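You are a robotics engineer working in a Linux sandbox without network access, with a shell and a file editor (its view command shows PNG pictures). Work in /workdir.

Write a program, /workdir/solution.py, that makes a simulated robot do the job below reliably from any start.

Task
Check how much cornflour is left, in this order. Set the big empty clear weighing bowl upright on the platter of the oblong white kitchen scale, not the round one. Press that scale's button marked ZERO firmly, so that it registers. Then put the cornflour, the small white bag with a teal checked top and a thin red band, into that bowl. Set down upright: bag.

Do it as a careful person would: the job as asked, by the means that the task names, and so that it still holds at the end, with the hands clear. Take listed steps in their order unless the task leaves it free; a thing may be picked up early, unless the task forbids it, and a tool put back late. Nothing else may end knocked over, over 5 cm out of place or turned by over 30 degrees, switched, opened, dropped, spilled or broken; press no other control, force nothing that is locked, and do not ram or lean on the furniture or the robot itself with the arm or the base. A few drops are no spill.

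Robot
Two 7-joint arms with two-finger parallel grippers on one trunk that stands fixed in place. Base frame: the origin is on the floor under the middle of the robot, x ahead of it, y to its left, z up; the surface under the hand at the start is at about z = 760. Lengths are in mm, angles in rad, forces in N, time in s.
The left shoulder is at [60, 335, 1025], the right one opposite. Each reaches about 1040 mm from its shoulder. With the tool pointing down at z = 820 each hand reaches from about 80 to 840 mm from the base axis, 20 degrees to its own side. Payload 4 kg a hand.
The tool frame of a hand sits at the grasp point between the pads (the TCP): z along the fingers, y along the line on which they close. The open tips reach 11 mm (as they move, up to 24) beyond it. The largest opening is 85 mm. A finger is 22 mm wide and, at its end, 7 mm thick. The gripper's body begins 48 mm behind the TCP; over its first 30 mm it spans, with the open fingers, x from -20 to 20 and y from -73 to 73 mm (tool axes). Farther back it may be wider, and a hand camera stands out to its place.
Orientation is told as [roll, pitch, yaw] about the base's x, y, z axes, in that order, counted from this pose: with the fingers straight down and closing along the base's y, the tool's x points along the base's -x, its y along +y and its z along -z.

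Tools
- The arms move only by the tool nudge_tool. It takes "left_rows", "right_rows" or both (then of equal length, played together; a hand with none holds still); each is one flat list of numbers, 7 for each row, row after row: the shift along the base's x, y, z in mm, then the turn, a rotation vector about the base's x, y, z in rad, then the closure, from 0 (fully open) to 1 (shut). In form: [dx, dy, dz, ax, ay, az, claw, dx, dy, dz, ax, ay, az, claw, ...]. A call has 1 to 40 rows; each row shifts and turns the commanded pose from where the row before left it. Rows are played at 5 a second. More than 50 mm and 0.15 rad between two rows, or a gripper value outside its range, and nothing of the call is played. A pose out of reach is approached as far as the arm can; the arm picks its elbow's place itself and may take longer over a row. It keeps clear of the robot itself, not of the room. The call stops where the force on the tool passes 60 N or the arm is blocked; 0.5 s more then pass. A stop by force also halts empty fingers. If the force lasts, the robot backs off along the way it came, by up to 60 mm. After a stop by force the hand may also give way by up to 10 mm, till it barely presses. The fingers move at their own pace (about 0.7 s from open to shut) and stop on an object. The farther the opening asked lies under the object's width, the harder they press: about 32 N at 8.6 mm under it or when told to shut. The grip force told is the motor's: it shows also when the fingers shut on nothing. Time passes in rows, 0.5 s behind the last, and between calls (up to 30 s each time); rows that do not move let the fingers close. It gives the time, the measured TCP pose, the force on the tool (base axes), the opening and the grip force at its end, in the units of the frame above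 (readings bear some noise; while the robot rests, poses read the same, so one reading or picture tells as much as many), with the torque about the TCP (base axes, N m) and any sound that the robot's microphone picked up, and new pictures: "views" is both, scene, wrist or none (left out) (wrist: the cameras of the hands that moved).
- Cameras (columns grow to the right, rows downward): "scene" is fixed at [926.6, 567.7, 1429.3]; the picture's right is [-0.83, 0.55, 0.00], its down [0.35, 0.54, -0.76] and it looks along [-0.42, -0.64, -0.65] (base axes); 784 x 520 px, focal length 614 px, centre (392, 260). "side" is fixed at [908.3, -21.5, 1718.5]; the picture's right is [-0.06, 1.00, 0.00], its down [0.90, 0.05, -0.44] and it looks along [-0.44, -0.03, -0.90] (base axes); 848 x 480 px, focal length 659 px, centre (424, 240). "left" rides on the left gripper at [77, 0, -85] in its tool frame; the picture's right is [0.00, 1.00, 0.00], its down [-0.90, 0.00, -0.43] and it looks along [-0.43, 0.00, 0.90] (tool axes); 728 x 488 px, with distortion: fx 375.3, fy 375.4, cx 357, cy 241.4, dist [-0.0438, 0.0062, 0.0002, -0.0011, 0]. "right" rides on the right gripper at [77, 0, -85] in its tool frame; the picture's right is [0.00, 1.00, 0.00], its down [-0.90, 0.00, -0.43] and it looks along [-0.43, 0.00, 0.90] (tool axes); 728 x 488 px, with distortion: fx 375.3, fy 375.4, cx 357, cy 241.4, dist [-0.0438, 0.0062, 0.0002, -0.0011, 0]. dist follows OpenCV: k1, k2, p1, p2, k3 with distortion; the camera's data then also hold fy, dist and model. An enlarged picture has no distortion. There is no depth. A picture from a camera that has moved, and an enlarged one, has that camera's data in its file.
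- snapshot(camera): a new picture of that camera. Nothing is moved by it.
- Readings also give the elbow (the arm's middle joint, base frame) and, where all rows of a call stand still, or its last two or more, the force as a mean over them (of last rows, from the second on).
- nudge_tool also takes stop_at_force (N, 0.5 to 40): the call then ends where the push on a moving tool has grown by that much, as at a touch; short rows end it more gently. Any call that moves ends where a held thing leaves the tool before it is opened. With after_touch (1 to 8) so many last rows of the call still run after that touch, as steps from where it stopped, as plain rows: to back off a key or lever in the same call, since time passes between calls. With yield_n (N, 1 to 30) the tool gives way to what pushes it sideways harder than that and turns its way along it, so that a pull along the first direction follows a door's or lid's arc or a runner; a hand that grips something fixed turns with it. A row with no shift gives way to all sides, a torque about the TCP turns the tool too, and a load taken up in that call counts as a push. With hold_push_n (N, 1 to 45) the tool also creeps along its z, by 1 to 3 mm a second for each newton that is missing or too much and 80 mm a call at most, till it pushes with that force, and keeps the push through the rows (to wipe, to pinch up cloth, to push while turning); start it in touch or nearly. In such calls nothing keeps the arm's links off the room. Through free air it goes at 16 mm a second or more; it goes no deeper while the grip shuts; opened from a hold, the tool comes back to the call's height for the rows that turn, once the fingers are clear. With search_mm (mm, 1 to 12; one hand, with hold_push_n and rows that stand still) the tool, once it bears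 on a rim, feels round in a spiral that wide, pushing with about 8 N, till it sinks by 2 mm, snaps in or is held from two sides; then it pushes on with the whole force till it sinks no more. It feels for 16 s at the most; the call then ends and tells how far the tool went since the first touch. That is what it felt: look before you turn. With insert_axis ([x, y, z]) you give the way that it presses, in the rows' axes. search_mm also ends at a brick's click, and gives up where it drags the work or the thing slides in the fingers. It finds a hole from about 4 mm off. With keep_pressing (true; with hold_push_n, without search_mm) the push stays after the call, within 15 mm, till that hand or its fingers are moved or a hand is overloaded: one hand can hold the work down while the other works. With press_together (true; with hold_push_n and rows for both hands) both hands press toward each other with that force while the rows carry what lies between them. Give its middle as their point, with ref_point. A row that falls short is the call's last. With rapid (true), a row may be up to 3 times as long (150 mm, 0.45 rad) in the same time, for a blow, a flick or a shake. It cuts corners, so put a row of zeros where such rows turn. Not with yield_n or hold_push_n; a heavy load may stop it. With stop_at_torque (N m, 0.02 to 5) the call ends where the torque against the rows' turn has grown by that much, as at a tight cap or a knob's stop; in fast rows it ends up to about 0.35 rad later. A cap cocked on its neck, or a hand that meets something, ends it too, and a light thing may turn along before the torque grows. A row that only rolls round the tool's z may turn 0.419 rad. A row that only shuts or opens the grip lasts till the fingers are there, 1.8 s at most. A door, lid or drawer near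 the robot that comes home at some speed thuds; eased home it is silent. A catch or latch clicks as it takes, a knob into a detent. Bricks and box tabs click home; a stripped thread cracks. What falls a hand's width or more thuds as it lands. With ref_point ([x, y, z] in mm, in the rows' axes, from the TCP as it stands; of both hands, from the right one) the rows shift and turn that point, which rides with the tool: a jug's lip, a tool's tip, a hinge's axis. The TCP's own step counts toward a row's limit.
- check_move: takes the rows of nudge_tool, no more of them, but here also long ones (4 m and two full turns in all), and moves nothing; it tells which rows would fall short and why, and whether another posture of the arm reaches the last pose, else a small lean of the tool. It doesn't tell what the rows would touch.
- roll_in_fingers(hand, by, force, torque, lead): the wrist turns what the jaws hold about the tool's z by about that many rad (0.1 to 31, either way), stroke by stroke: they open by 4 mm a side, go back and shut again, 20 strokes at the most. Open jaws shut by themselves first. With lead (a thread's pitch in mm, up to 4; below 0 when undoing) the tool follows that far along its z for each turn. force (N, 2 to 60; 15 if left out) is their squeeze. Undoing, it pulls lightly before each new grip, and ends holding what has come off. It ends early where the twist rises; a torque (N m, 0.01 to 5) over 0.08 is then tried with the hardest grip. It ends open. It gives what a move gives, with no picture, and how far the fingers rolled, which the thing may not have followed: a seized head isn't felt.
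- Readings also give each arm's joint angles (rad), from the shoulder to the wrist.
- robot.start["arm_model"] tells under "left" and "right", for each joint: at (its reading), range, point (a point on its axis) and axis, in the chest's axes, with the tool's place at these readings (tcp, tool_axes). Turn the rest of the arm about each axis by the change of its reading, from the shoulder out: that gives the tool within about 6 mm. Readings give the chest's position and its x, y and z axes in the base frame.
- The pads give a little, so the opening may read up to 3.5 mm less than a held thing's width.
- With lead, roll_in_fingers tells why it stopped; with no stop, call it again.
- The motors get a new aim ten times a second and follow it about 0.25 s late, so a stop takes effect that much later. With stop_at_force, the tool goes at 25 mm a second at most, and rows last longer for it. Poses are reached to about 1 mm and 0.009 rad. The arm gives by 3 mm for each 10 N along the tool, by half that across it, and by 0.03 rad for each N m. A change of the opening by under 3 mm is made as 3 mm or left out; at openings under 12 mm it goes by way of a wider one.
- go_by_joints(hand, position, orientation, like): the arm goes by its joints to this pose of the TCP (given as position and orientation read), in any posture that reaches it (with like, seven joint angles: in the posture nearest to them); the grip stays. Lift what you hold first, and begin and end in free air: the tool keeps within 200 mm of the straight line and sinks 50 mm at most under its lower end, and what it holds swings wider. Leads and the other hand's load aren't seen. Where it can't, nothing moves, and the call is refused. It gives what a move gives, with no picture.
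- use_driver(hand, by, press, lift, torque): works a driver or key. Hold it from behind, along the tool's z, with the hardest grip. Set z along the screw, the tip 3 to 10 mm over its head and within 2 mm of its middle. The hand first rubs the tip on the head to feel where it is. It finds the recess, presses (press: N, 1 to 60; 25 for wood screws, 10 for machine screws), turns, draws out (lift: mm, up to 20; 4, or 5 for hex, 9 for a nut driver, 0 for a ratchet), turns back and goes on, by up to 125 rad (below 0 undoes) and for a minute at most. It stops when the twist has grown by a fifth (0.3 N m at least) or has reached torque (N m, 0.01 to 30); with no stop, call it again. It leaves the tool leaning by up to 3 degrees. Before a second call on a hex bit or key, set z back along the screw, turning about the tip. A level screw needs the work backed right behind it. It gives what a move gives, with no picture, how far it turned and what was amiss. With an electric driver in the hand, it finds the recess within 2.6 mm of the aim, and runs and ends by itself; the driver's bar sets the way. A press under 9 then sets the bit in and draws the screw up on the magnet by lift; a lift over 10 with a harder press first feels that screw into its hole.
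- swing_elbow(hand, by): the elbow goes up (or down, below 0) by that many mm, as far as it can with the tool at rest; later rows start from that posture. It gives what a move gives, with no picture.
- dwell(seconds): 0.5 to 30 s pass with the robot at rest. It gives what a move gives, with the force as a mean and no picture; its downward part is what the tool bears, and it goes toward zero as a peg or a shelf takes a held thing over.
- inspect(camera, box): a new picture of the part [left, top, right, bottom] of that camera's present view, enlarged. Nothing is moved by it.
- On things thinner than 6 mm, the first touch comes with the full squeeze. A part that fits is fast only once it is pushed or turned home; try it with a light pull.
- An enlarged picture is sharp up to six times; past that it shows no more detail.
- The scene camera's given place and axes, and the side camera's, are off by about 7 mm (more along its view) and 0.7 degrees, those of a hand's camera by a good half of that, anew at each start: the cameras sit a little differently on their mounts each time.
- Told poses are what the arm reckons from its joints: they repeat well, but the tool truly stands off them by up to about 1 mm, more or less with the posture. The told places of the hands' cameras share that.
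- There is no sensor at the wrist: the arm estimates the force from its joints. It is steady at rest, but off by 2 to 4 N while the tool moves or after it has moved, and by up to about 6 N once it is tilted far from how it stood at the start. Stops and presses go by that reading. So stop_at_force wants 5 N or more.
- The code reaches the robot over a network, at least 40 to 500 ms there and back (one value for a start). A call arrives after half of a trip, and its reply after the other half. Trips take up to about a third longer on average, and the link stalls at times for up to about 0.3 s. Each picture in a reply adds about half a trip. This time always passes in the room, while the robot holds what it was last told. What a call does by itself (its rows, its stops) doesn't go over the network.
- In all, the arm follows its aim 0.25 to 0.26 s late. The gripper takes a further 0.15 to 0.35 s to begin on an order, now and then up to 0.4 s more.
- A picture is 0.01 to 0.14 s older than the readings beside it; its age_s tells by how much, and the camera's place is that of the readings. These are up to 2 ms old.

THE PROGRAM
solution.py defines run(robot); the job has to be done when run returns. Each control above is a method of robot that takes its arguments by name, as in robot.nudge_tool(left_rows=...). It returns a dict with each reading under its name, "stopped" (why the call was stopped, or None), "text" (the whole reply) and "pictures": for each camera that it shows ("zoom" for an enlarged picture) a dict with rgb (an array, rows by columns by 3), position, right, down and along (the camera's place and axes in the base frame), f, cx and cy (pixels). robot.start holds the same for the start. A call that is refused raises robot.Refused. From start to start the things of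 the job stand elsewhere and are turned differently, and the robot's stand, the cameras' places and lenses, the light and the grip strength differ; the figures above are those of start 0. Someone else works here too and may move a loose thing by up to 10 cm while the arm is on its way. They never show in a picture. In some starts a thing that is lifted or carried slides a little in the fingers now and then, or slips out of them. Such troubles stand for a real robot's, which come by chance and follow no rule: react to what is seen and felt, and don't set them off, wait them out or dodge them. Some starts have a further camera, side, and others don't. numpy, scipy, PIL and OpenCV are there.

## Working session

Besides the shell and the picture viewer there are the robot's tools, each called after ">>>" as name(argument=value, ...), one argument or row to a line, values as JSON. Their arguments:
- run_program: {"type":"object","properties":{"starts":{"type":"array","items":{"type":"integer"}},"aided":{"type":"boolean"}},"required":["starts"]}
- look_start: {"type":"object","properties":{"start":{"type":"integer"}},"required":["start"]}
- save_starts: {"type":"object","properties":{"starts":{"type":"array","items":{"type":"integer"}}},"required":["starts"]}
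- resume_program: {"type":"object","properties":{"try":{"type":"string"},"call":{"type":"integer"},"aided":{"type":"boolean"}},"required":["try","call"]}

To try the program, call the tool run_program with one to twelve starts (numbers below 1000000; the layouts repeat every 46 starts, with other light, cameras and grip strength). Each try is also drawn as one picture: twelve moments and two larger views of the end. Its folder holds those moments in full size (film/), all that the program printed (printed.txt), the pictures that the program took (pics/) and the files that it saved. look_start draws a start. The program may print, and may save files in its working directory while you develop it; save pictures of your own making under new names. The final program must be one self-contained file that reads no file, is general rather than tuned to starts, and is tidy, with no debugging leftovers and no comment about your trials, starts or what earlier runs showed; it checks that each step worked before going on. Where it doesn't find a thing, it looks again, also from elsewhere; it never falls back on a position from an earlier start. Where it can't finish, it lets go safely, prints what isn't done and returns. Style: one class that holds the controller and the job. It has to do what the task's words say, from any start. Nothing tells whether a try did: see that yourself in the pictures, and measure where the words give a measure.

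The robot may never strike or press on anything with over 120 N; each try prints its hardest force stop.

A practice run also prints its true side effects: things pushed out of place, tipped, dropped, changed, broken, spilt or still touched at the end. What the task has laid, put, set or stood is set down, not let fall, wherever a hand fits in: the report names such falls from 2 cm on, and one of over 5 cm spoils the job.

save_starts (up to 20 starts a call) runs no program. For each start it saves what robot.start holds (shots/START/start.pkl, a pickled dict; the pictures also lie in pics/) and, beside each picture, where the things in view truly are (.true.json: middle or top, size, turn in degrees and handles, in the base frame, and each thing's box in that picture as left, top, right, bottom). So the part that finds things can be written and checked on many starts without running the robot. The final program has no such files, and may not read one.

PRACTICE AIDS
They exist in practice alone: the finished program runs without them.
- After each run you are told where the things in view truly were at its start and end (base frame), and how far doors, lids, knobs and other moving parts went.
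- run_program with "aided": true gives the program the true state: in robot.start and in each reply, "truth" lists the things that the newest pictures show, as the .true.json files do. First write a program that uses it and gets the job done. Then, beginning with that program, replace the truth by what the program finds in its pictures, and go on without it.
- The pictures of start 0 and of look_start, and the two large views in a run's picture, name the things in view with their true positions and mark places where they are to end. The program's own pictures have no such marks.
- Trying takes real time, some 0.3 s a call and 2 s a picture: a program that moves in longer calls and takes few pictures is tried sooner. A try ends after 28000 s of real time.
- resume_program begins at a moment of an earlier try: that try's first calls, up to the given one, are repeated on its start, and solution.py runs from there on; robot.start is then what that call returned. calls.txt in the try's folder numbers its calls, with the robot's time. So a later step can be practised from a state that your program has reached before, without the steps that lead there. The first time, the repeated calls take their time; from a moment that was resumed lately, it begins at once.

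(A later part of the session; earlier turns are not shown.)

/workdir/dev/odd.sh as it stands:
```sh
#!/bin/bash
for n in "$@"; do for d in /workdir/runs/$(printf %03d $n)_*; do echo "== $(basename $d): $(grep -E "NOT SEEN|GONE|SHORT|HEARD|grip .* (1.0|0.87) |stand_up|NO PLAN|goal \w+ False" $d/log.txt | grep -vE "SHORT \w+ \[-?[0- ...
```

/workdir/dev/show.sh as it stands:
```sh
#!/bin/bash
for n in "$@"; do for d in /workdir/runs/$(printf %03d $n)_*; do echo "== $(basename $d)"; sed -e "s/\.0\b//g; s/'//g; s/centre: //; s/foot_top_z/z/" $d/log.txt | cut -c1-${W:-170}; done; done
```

>>> run_program(
  starts=[125,127,128,129,130,131,132,133,134,135,136,137],
)

```text
start 125: the program ran to its end; ended at 119 s after 57 calls; force stops 0; side effects: none; picture: runs/018_start125/film.png
truly, at the start (base frame, mm): weighing bowl middle [706.0, 153.0, 793.0], turned 126.0 degrees; scale platter top [735.0, -286.0, 800.0], turned -135.0 degrees; scale zero button middle [710.0, -184.0, 787.0], slid to -0.0 (shut 0.0, open 2.0); cornflour bag middle [796.0, 320.0, 822.0], turned 149.0 degrees; scale bowl top [706.0, 153.0, 764.0], turned 126.0 degrees; kitchen scale middle [743.0, -253.0, 780.0], turned 171.0 degrees
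truly, at the end (base frame, mm): weighing bowl middle [737.0, -285.0, 833.0], turned 15.0 degrees; scale platter top [735.0, -286.0, 800.0], turned -135.0 degrees; scale zero button middle [710.0, -184.0, 787.0], slid to -0.0 (shut 0.0, open 2.0); cornflour bag middle [734.0, -295.0, 866.0]; scale bowl top [737.0, -285.0, 804.0], turned 15.0 degrees
truly, parts that move: scale zero button slides from 0 (shut) to 2 (open) mm: -0 at the start, -0 to 1.5 on the way, -0 at the end; scale power button slides from 0 (shut) to 2 (open) mm: -0 at the start, -0 to -0 on the way, -0 at the end; round scale tare button slides from 0 (shut) to 2 (open) mm: -0 at the start, -0 to -0 on the way, -0 at the end; round scale power button slides from 0 (shut) to 2 (open) mm: -0 at the start, -0 to -0 on the way, -0 at the end
Done: the cornflour stands in the bowl on the zeroed scale.

start 127: the program ran to its end; ended at 105 s after 53 calls; force stops 0; side effects: none; picture: runs/018_start127/film.png
truly, at the start (base frame, mm): weighing bowl middle [332.0, 434.0, 793.0], turned -24.0 degrees; scale platter top [672.0, 218.0, 800.0], turned -90.0 degrees; scale zero button middle [582.0, 272.0, 787.0], slid to -0.0 (shut 0.0, open 2.0); cornflour bag middle [334.0, 907.0, 822.0], turned -64.0 degrees; scale bowl top [332.0, 434.0, 764.0], turned -24.0 degrees; dough ball middle [582.0, 694.0, 773.0]; dough ball middle [564.0, 748.0, 773.0]; dough piece middle [651.0, 579.0, 770.0]; dough ball middle [624.0, 697.0, 774.0]; dough piece middle [655.0, 520.0, 772.0]; work tray middle [658.0, 519.0, 774.0], turned -86.0 degrees; dough ball middle [611.0, 745.0, 774.0]; dough piece middle [666.0, 503.0, 773.0]; dough ball middle [670.0, 701.0, 773.0]; spatula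 middle [634.0, 428.0, 766.0], turned -3.0 degrees; dough piece middle [697.0, 500.0, 772.0]
truly, at the end (base frame, mm): weighing bowl middle [672.0, 217.0, 833.0], turned 61.0 degrees; scale platter top [672.0, 218.0, 800.0], turned -90.0 degrees; scale zero button middle [582.0, 272.0, 787.0], slid to -0.0 (shut 0.0, open 2.0); cornflour bag middle [681.0, 221.0, 866.0]; scale bowl top [672.0, 217.0, 804.0], turned 61.0 degrees; dough ball middle [582.0, 694.0, 773.0]; dough ball middle [564.0, 748.0, 773.0]; dough ball middle [624.0, 697.0, 774.0]; dough ball middle [611.0, 745.0, 774.0]; dough piece middle [651.0, 579.0, 770.0]; dough piece middle [655.0, 520.0, 772.0]; work tray middle [658.0, 519.0, 774.0], turned -86.0 degrees
truly, parts that move: scale zero button slides from 0 (shut) to 2 (open) mm: -0 at the start, -0 to 1.5 on the way, -0 at the end; scale power button slides from 0 (shut) to 2 (open) mm: -0 at the start, -0 to -0 on the way, -0 at the end; round scale tare button slides from 0 (shut) to 2 (open) mm: -0 at the start, -0 to -0 on the way, -0 at the end; round scale power button slides from 0 (shut) to 2 (open) mm: -0 at the start, -0 to -0 on the way, -0 at the end
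Done: the cornflour stands in the bowl on the zeroed scale.

start 128: the program ran to its end; ended at 118 s after 57 calls; force stops 0; side effects: none; picture: runs/018_start128/film.png
truly, at the start (base frame, mm): weighing bowl middle [518.0, 74.0, 793.0], turned 51.0 degrees; scale platter top [665.0, -286.0, 800.0], turned -135.0 degrees; scale zero button middle [639.0, -184.0, 787.0], slid to -0.0 (shut 0.0, open 2.0); cornflour bag middle [769.0, 395.0, 822.0], turned -109.0 degrees; scale bowl top [518.0, 74.0, 764.0], turned 51.0 degrees; kitchen scale middle [672.0, -253.0, 780.0], turned 171.0 degrees; scale power button middle [726.0, -198.0, 787.0], slid to -0.0 (shut 0.0, open 2.0); round scale tare button middle [720.0, -375.0, 782.0], slid to -0.0 (shut 0.0, open 2.0); round scale power button middle [746.0, -374.0, 782.0], slid to -0.0 (shut 0.0, open 2.0); flour bowl middle [735.0, -463.0, 816.0], turned -130.0 degrees; round scale middle [734.0, -441.0, 774.0], turned -179.0 degrees; spatula middle [786.0, -110.0, 766.0], turned -48.0 degrees
truly, at the end (base frame, mm): weighing bowl middle [665.0, -286.0, 833.0], turned 16.0 degrees; scale platter top [665.0, -286.0, 800.0], turned -135.0 degrees; scale zero button middle [639.0, -184.0, 787.0], slid to -0.0 (shut 0.0, open 2.0); cornflour bag middle [663.0, -290.0, 866.0]; scale bowl top [665.0, -286.0, 804.0], turned 16.0 degrees
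truly, parts that move: scale zero button slides from 0 (shut) to 2 (open) mm: -0 at the start, -0 to 1.5 on the way, -0 at the end; scale power button slides from 0 (shut) to 2 (open) mm: -0 at the start, -0 to -0 on the way, -0 at the end; round scale tare button slides from 0 (shut) to 2 (open) mm: -0 at the start, -0 to -0 on the way, -0 at the end; round scale power button slides from 0 (shut) to 2 (open) mm: -0 at the start, -0 to -0 on the way, -0 at the end
Done: the cornflour stands in the bowl on the zeroed scale.

start 129: the program ran to its end; ended at 120 s after 57 calls; force stops 0; side effects: none; picture: runs/018_start129/film.png
truly, at the start (base frame, mm): weighing bowl middle [499.0, 38.0, 793.0], turned -147.0 degrees; scale platter top [665.0, -286.0, 800.0], turned -135.0 degrees; scale zero button middle [639.0, -184.0, 787.0], slid to -0.0 (shut 0.0, open 2.0); cornflour bag middle [853.0, 533.0, 822.0], turned 66.0 degrees; scale bowl top [499.0, 38.0, 764.0], turned -147.0 degrees; kitchen scale middle [672.0, -253.0, 780.0], turned 171.0 degrees; scale power button middle [726.0, -198.0, 787.0], slid to -0.0 (shut 0.0, open 2.0); spatula middle [786.0, -110.0, 766.0], turned -48.0 degrees; flour bowl middle [735.0, -463.0, 816.0], turned -130.0 degrees; round scale middle [734.0, -441.0, 774.0], turned -179.0 degrees
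truly, at the end (base frame, mm): weighing bowl middle [669.0, -285.0, 833.0], turned -167.0 degrees; scale platter top [665.0, -286.0, 800.0], turned -135.0 degrees; scale zero button middle [639.0, -184.0, 787.0], slid to -0.0 (shut 0.0, open 2.0); cornflour bag middle [671.0, -275.0, 866.0]; scale bowl top [669.0, -285.0, 804.0], turned -167.0 degrees
truly, parts that move: scale zero button slides from 0 (shut) to 2 (open) mm: -0 at the start, -0 to 1.5 on the way, -0 at the end; scale power button slides from 0 (shut) to 2 (open) mm: -0 at the start, -0 to -0 on the way, -0 at the end; round scale tare button slides from 0 (shut) to 2 (open) mm: -0 at the start, -0 to -0 on the way, -0 at the end; round scale power button slides from 0 (shut) to 2 (open) mm: -0 at the start, -0 to -0 on the way, -0 at the end
Done: the cornflour stands in the bowl on the zeroed scale.

start 130: the program ran to its end; ended at 136 s after 57 calls; force stops 0; side effects: none; picture: runs/018_start130/film.png
truly, at the start (base frame, mm): weighing bowl middle [517.0, 39.0, 793.0], turned -122.0 degrees; scale platter top [665.0, -286.0, 800.0], turned -135.0 degrees; scale zero button middle [639.0, -184.0, 787.0], slid to -0.0 (shut 0.0, open 2.0); cornflour bag middle [925.0, 411.0, 822.0], turned 37.0 degrees; scale bowl top [517.0, 39.0, 764.0], turned -122.0 degrees; kitchen scale middle [672.0, -253.0, 780.0], turned 171.0 degrees; scale power button middle [726.0, -198.0, 787.0], slid to -0.0 (shut 0.0, open 2.0); round scale tare button middle [720.0, -375.0, 782.0], slid to -0.0 (shut 0.0, open 2.0); round scale power button middle [746.0, -374.0, 782.0], slid to -0.0 (shut 0.0, open 2.0); flour bowl middle [735.0, -463.0, 816.0], turned -130.0 degrees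; round scale middle [734.0, -441.0, 774.0], turned -179.0 degrees; spatula middle [786.0, -110.0, 766.0], turned -48.0 degrees
truly, at the end (base frame, mm): weighing bowl middle [665.0, -285.0, 833.0], turned -165.0 degrees; scale platter top [665.0, -286.0, 800.0], turned -135.0 degrees; scale zero button middle [639.0, -184.0, 787.0], slid to -0.0 (shut 0.0, open 2.0); cornflour bag middle [663.0, -280.0, 866.0]; scale bowl top [665.0, -285.0, 804.0], turned -165.0 degrees
truly, parts that move: scale zero button slides from 0 (shut) to 2 (open) mm: -0 at the start, -0 to 1.5 on the way, -0 at the end; scale power button slides from 0 (shut) to 2 (open) mm: -0 at the start, -0 to -0 on the way, -0 at the end; round scale tare button slides from 0 (shut) to 2 (open) mm: -0 at the start, -0 to -0 on the way, -0 at the end; round scale power button slides from 0 (shut) to 2 (open) mm: -0 at the start, -0 to -0 on the way, -0 at the end
Done: the cornflour stands in the bowl on the zeroed scale.

start 131: the program ran to its end; ended at 114 s after 57 calls; force stops 0; side effects: none; picture: runs/018_start131/film.png
truly, at the start (base frame, mm): weighing bowl middle [588.0, 100.0, 793.0], turned -54.0 degrees; scale platter top [665.0, -286.0, 800.0], turned -135.0 degrees; scale zero button middle [639.0, -184.0, 787.0], slid to -0.0 (shut 0.0, open 2.0); cornflour bag middle [755.0, 307.0, 822.0], turned -125.0 degrees; scale bowl top [588.0, 100.0, 764.0], turned -54.0 degrees; kitchen scale middle [672.0, -253.0, 780.0], turned 171.0 degrees; scale power button middle [726.0, -198.0, 787.0], slid to -0.0 (shut 0.0, open 2.0)
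truly, at the end (base frame, mm): weighing bowl middle [665.0, -287.0, 833.0], turned -164.0 degrees; scale platter top [665.0, -286.0, 800.0], turned -135.0 degrees; scale zero button middle [639.0, -184.0, 787.0], slid to -0.0 (shut 0.0, open 2.0); cornflour bag middle [665.0, -292.0, 866.0]; scale bowl top [665.0, -287.0, 804.0], turned -164.0 degrees
truly, parts that move: scale zero button slides from 0 (shut) to 2 (open) mm: -0 at the start, -0 to 1.5 on the way, -0 at the end; scale power button slides from 0 (shut) to 2 (open) mm: -0 at the start, -0 to -0 on the way, -0 at the end; round scale tare button slides from 0 (shut) to 2 (open) mm: -0 at the start, -0 to -0 on the way, -0 at the end; round scale power button slides from 0 (shut) to 2 (open) mm: -0 at the start, -0 to -0 on the way, -0 at the end
Done: the cornflour stands in the bowl on the zeroed scale.

start 132: the program ran to its end; ended at 146 s after 70 calls; force stops 0; side effects: none; picture: runs/018_start132/film.png
truly, at the start (base frame, mm): weighing bowl middle [405.0, -201.0, 793.0], turned 176.0 degrees; scale platter top [722.0, -382.0, 800.0], turned -90.0 degrees; scale zero button middle [632.0, -329.0, 787.0], slid to -0.0 (shut 0.0, open 2.0); cornflour bag middle [333.0, 314.0, 822.0], turned 101.0 degrees; scale bowl top [405.0, -201.0, 764.0], turned 176.0 degrees; dough ball middle [632.0, 94.0, 773.0]; dough ball middle [614.0, 147.0, 773.0]; dough ball middle [674.0, 97.0, 774.0]; dough ball middle [662.0, 144.0, 774.0]; dough ball middle [661.0, 195.0, 772.0]; dough ball middle [704.0, 148.0, 772.0]; dough ball middle [720.0, 101.0, 773.0]; dough piece middle [701.0, -21.0, 770.0]; dough ball middle [661.0, 239.0, 774.0]; dough ball middle [707.0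, 197.0, 773.0]; tray of dough balls middle [666.0, 225.0, 774.0], turned -87.0 degrees
truly, at the end (base frame, mm): weighing bowl middle [721.0, -382.0, 833.0], turned -120.0 degrees; scale platter top [722.0, -382.0, 800.0], turned -90.0 degrees; scale zero button middle [632.0, -329.0, 787.0], slid to -0.0 (shut 0.0, open 2.0); cornflour bag middle [720.0, -378.0, 866.0]; scale bowl top [721.0, -382.0, 804.0], turned -120.0 degrees
truly, parts that move: scale zero button slides from 0 (shut) to 2 (open) mm: -0 at the start, -0 to 1.5 on the way, -0 at the end; scale power button slides from 0 (shut) to 2 (open) mm: -0 at the start, -0 to -0 on the way, -0 at the end; round scale tare button slides from 0 (shut) to 2 (open) mm: -0 at the start, -0 to -0 on the way, -0 at the end; round scale power button slides from 0 (shut) to 2 (open) mm: -0 at the start, -0 to -0 on the way, -0 at the end
Done: the cornflour stands in the bowl on the zeroed scale.

start 133: the program ran to its end; ended at 128 s after 58 calls; force stops 0; side effects: none; picture: runs/018_start133/film.png
truly, at the start (base frame, mm): weighing bowl middle [535.0, 103.0, 793.0], turned -143.0 degrees; scale platter top [700.0, -250.0, 800.0], turned -135.0 degrees; scale zero button middle [675.0, -149.0, 787.0], slid to -0.0 (shut 0.0, open 2.0); cornflour bag middle [824.0, 385.0, 822.0], turned 128.0 degrees; scale bowl top [535.0, 103.0, 764.0], turned -143.0 degrees; kitchen scale middle [707.0, -218.0, 780.0], turned 171.0 degrees; scale power button middle [761.0, -163.0, 787.0], slid to -0.0 (shut 0.0, open 2.0); round scale tare button middle [756.0, -339.0, 782.0], slid to -0.0 (shut 0.0, open 2.0); round scale power button middle [782.0, -339.0, 782.0], slid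 to -0.0 (shut 0.0, open 2.0); flour bowl middle [770.0, -428.0, 816.0], turned -130.0 degrees; round scale middle [770.0, -406.0, 774.0], turned -179.0 degrees; spatula middle [821.0, -75.0, 766.0], turned -48.0 degrees
truly, at the end (base frame, mm): weighing bowl middle [703.0, -254.0, 833.0], turned -164.0 degrees; scale platter top [700.0, -250.0, 800.0], turned -135.0 degrees; scale zero button middle [675.0, -149.0, 787.0], slid to -0.0 (shut 0.0, open 2.0); cornflour bag middle [700.0, -260.0, 866.0]; scale bowl top [703.0, -254.0, 804.0], turned -164.0 degrees
truly, parts that move: scale zero button slides from 0 (shut) to 2 (open) mm: -0 at the start, -0 to 1.5 on the way, -0 at the end; scale power button slides from 0 (shut) to 2 (open) mm: -0 at the start, -0 to -0 on the way, -0 at the end; round scale tare button slides from 0 (shut) to 2 (open) mm: -0 at the start, -0 to -0 on the way, -0 at the end; round scale power button slides from 0 (shut) to 2 (open) mm: -0 at the start, -0 to -0 on the way, -0 at the end
Done: the cornflour stands in the bowl on the zeroed scale.

start 134: the program ran to its end; ended at 106 s after 55 calls; force stops 0; side effects: none; picture: runs/018_start134/film.png
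truly, at the start (base frame, mm): weighing bowl middle [632.0, 174.0, 793.0], turned 47.0 degrees; scale platter top [665.0, -286.0, 800.0], turned -135.0 degrees; scale zero button middle [639.0, -184.0, 787.0], slid to -0.0 (shut 0.0, open 2.0); cornflour bag middle [784.0, 460.0, 822.0], turned -121.0 degrees; scale bowl top [632.0, 174.0, 764.0], turned 47.0 degrees; kitchen scale middle [672.0, -253.0, 780.0], turned 171.0 degrees; scale power button middle [726.0, -198.0, 787.0], slid to -0.0 (shut 0.0, open 2.0); spatula middle [786.0, -110.0, 766.0], turned -48.0 degrees; round scale tare button middle [720.0, -375.0, 782.0], slid to -0.0 (shut 0.0, open 2.0); round scale power button middle [746.0, -374.0, 782.0], slid to -0.0 (shut 0.0, open 2.0); dough piece middle [857.0, -115.0, 771.0]; dough piece middle [863.0, -80.0, 773.0]; dough piece middle [872.0, -153.0, 770.0]; flour bowl middle [735.0, -463.0, 816.0], turned -130.0 degrees; round scale middle [734.0, -441.0, 774.0], turned -179.0 degrees; dough piece middle [867.0, -60.0, 772.0]
truly, at the end (base frame, mm): weighing bowl middle [669.0, -285.0, 833.0], turned 15.0 degrees; scale platter top [665.0, -286.0, 800.0], turned -135.0 degrees; scale zero button middle [639.0, -184.0, 787.0], slid to -0.0 (shut 0.0, open 2.0); cornflour bag middle [669.0, -289.0, 866.0]; scale bowl top [669.0, -285.0, 804.0], turned 15.0 degrees
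truly, parts that move: scale zero button slides from 0 (shut) to 2 (open) mm: -0 at the start, -0 to 1.5 on the way, -0 at the end; scale power button slides from 0 (shut) to 2 (open) mm: -0 at the start, -0 to -0 on the way, -0 at the end; round scale tare button slides from 0 (shut) to 2 (open) mm: -0 at the start, -0 to -0 on the way, -0 at the end; round scale power button slides from 0 (shut) to 2 (open) mm: -0 at the start, -0 to -0 on the way, -0 at the end
Done: the cornflour stands in the bowl on the zeroed scale.

start 135: the program ran to its end; ended at 130 s after 56 calls; force stops 0; side effects: none; picture: runs/018_start135/film.png
truly, at the start (base frame, mm): weighing bowl middle [479.0, 46.0, 793.0], turned 87.0 degrees; scale platter top [665.0, -286.0, 800.0], turned -135.0 degrees; scale zero button middle [639.0, -184.0, 787.0], slid to -0.0 (shut 0.0, open 2.0); cornflour bag middle [687.0, 192.0, 822.0], turned -145.0 degrees; scale bowl top [479.0, 46.0, 764.0], turned 87.0 degrees; kitchen scale middle [672.0, -253.0, 780.0], turned 171.0 degrees; scale power button middle [726.0, -198.0, 787.0], slid to -0.0 (shut 0.0, open 2.0); round scale tare button middle [720.0, -375.0, 782.0], slid to -0.0 (shut 0.0, open 2.0); round scale power button middle [746.0, -374.0, 782.0], slid to -0.0 (shut 0.0, open 2.0); flour bowl middle [735.0, -463.0, 816.0], turned -130.0 degrees; round scale middle [734.0, -441.0, 774.0], turned -179.0 degrees; spatula middle [786.0, -110.0, 766.0], turned -48.0 degrees
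truly, at the end (base frame, mm): weighing bowl middle [664.0, -288.0, 833.0], turned 15.0 degrees; scale platter top [665.0, -286.0, 800.0], turned -135.0 degrees; scale zero button middle [639.0, -184.0, 787.0], slid to -0.0 (shut 0.0, open 2.0); cornflour bag middle [670.0, -292.0, 866.0]; scale bowl top [664.0, -288.0, 804.0], turned 15.0 degrees
truly, parts that move: scale zero button slides from 0 (shut) to 2 (open) mm: -0 at the start, -0 to 1.5 on the way, -0 at the end; scale power button slides from 0 (shut) to 2 (open) mm: -0 at the start, -0 to -0 on the way, -0 at the end; round scale tare button slides from 0 (shut) to 2 (open) mm: -0 at the start, -0 to -0 on the way, -0 at the end; round scale power button slides from 0 (shut) to 2 (open) mm: -0 at the start, -0 to -0 on the way, -0 at the end
Done: the cornflour stands in the bowl on the zeroed scale.

start 136: the program ran to its end; ended at 100 s after 53 calls; force stops 0; side effects: none; picture: runs/018_start136/film.png
truly, at the start (base frame, mm): weighing bowl middle [308.0, 532.0, 793.0], turned 169.0 degrees; scale platter top [672.0, 218.0, 800.0], turned -90.0 degrees; scale zero button middle [582.0, 271.0, 787.0], slid to -0.0 (shut 0.0, open 2.0); cornflour bag middle [273.0, 875.0, 822.0], turned -79.0 degrees; scale bowl top [308.0, 532.0, 764.0], turned 169.0 degrees; dough ball middle [582.0, 694.0, 773.0]; dough ball middle [564.0, 747.0, 773.0]; dough ball middle [624.0, 697.0, 774.0]; dough piece middle [651.0, 579.0, 770.0]; dough ball middle [612.0, 744.0, 774.0]; dough piece middle [655.0, 520.0, 772.0]; work tray middle [658.0, 519.0, 774.0], turned -86.0 degrees; dough piece middle [667.0, 503.0, 773.0]; dough ball middle [670.0, 701.0, 773.0]; dough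 ball middle [655.0, 748.0, 772.0]; dough ball middle [611.0, 795.0, 772.0]
truly, at the end (base frame, mm): weighing bowl middle [673.0, 218.0, 833.0], turned -121.0 degrees; scale platter top [672.0, 218.0, 800.0], turned -90.0 degrees; scale zero button middle [582.0, 271.0, 787.0], slid to -0.0 (shut 0.0, open 2.0); cornflour bag middle [682.0, 221.0, 866.0]; scale bowl top [673.0, 218.0, 804.0], turned -121.0 degrees; dough ball middle [582.0, 694.0, 773.0]; dough ball middle [564.0, 747.0, 773.0]; dough ball middle [624.0, 697.0, 774.0]; dough piece middle [651.0, 579.0, 770.0]; dough ball middle [612.0, 744.0, 774.0]; dough piece middle [655.0, 520.0, 772.0]; work tray middle [658.0, 519.0, 774.0], turned -86.0 degrees
truly, parts that move: scale zero button slides from 0 (shut) to 2 (open) mm: -0 at the start, -0 to 1.5 on the way, -0 at the end; scale power button slides from 0 (shut) to 2 (open) mm: -0 at the start, -0 to -0 on the way, -0 at the end; round scale tare button slides from 0 (shut) to 2 (open) mm: -0 at the start, -0 to -0 on the way, -0 at the end; round scale power button slides from 0 (shut) to 2 (open) mm: -0 at the start, -0 to -0 on the way, -0 at the end
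Done: the cornflour stands in the bowl on the zeroed scale.

start 137: the program ran to its end; ended at 115 s after 55 calls; force stops 0; side effects: none; picture: runs/018_start137/film.png
truly, at the start (base frame, mm): weighing bowl middle [542.0, -5.0, 793.0], turned 155.0 degrees; scale platter top [700.0, -321.0, 800.0], turned -135.0 degrees; scale zero button middle [675.0, -220.0, 787.0], slid to -0.0 (shut 0.0, open 2.0); cornflour bag middle [952.0, 437.0, 822.0], turned -128.0 degrees; scale bowl top [542.0, -5.0, 764.0], turned 155.0 degrees; kitchen scale middle [707.0, -288.0, 780.0], turned 171.0 degrees; scale power button middle [761.0, -233.0, 787.0], slid to -0.0 (shut 0.0, open 2.0); round scale tare button middle [756.0, -410.0, 782.0], slid to -0.0 (shut 0.0, open 2.0); round scale power button middle [782.0, -410.0, 782.0], slid to -0.0 (shut 0.0, open 2.0)
truly, at the end (base frame, mm): weighing bowl middle [687.0, -334.0, 833.0], turned -166.0 degrees; scale platter top [700.0, -321.0, 800.0], turned -135.0 degrees; scale zero button middle [675.0, -220.0, 787.0], slid to -0.0 (shut 0.0, open 2.0); cornflour bag middle [683.0, -351.0, 866.0]; scale bowl top [687.0, -334.0, 804.0], turned -166.0 degrees
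truly, parts that move: scale zero button slides from 0 (shut) to 2 (open) mm: -0 at the start, -0 to 1.5 on the way, -0 at the end; scale power button slides from 0 (shut) to 2 (open) mm: -0 at the start, -0 to -0 on the way, -0 at the end; round scale tare button slides from 0 (shut) to 2 (open) mm: -0 at the start, -0 to -0 on the way, -0 at the end; round scale power button slides from 0 (shut) to 2 (open) mm: -0 at the start, -0 to -0 on the way, -0 at the end
Done: the cornflour stands in the bowl on the zeroed scale.
```

```bash
cd /workdir; bash dev/odd.sh 18 | cut -c1-330; bash dev/show.sh 18 | awk '/== 018_start137/,/== 018_start138/' | sed -n '/set_down bowl/,$p'
```

```text
== 018_start125:  48 right 1.0 w 3.3 f 37.8; 62  right [0,0,4,0,0,0] touch; 95 left 0.87 w 14.1 f 13.0;  bag scene#19 (([732,-287,804,153],0.85),([722,-302,804,305],0.72)) 
== 018_start127:  40 left 1.0 w 3.2 f 18.0; 52  left [1,-1,5,0,0,0] touch; 82 left 0.87 w 18.4 f 15.1; 97  left [0,0,5,0,0,0] touch;  bag scene#18 (([677,218,804,253],0.80),([686,208,804,81],0.67)) 
== 018_start128:  47 sight NOT SEEN bowl; 49 right 1.0 w 3.2 f 36.6; 61  right [2,0,5,0,0,0] touch; 95 left 0.87 w 14.4 f 14.3;  bag scene#19 (([664,-283,804,170],0.65),([663,-290,804,-3],0.59)) 
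== 018_start129:  50 right 1.0 w 3.1 f 36.9; 62  right [-1,1,6,0,0,0] touch; 95 left 0.87 w 14.0 f 11.5;  bag scene#19 (([671,-281,804,340],0.89),([665,-268,804,213],0.83)) 
== 018_start130:  54 right 1.0 w 3.7 f 28.9; 67  right [1,0,6,0,0,0] touch; 108 left 0.87 w 14.3 f 11.0;  bag scene#19 (([657,-284,804,348],0.89),([658,-267,804,182],0.73)) 
== 018_start131:  46 right 1.0 w 3.2 f 33.5; 58  right [0,0,5,0,0,0] touch; 89 left 0.87 w 13.5 f 13.7;  bag scene#19 (([669,-284,804,166],0.81),([663,-300,804,323],0.65)) 
== 018_start132:  24 sight NOT SEEN bag; 31 sight NOT SEEN bag; 65 right 1.0 w 3.5 f 35.3; 77  right [0,-1,6,0,0,0] touch; 106 sight NOT SEEN bag; 106 close_in GONE; 109 stands_at_goal bag False; 120 right 0.87 w 14.3 f 14.6;  bag scene#25 (([726,-373,804,76],0.84),([721,-369,804,256],0.75)) 
== 018_start133:  50 right 1.0 w 3.3 f 18.5; 62  right [0,0,15,0,0,0] touch; 64  right [0,0,15,0,0,0] touch; 102 left 0.87 w 13.5 f 13.8;  bag scene#19 (([702,-253,804,167],0.78),([723,-241,804,48],0.64)) 
== 018_start134:  40 left 1.0 w 3.2 f 35.3; 51  left [1,0,5,0,0,0] touch; 79 sight NOT SEEN bag; 82 left 0.87 w 14.5 f 15.7;  bag scene#19 (([663,-282,804,175],0.91),([660,-297,804,325],0.83)) 
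== 018_start135:  54 right 1.0 w 3.7 f 17.7; 68  right [0,-2,4,0,0,0] touch; 105 right 0.87 w 16.8 f 15.0; 121  right [0,0,4,0,0,0] touch;  bag scene#19 (([663,-296,804,201],0.90),([665,-308,804,339],0.82)) 
== 018_start136:  38 left 1.0 w 3.2 f 20.5; 49  left [2,0,5,0,-1,0] touch; 78 left 0.87 w 17.1 f 14.6; 92  left [0,0,5,0,0,0] touch;  bag scene#18 (([676,219,804,248],0.86),([680,213,804,70],0.75)) 
== 018_start137:  44 left 1.0 w 3.2 f 38.1; 56  left [0,-1,5,0,0,0] touch; 88 left 0.87 w 12.8 f 14.3;  bag scene#19 (([685,-347,804,151],0.91),([679,-357,804,305],0.81)) 
  51  set_down bowl left [678,-241,850,15,-24,30]
  56   move SHORT left [0,-1,5,0,0,0] stopped in row 11 (left hand): the force on the tool changed
  57   grip left 0.6 w 33.9 f 0
       bowl left#11 (([700,-321,800,15],0.52)) 0.2s
  59 transfer -> True
  59 stands_at_goal bowl True
  59 press_zero
  65  begin left ([664,-184,865,-76,0,38],[672,-213,813,-76,0,38])
       scale left#12 (([700,-321,760,81],0.66)) 0.4s
  71  move HEARD click F [1.5, 0, 7.4] SHORT left [1,0,6,0,0,1] None
  73  move SHORT left [-1,1,-7,0,0,-1] None
  73 transfer bag
  79  begin left ([948,429,838,34,0,48],[692,-318,978,-48,0,48])
        bag left#13 (([951,435,760,232],0.90),([955,431,760,51],0.78)) 0.1s
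        bag left#14 (([951,436,760,232],0.87),([958,433,760,51],0.76)) 0.2s
        bag left#15 (([952,436,760,232],0.83),([953,437,760,230],0.82)) 0.2s
  88  grip left 0.87 w 12.8 f 14.3
       bowl left#16 (([651,-335,800,112],0.11)) 0.2s
       bowl scene#17 (([702,-326,800,16],0.55)) 0.1s
 100  set_down bag left [694,-323,882,-48,0,48]
 107   grip left 0.1 w 77.1 f 0.1
 109   move SHORT left [0,1,-6,0,0,0] None
       bag left#18 (([683,-348,804,144],0.85),([676,-351,804,323],0.70)) 0.1s
 109 transfer -> True
      bag scene#19 (([685,-347,804,151],0.91),([679,-357,804,305],0.81)) 0.1s
 115 stands_at_goal bag True
```

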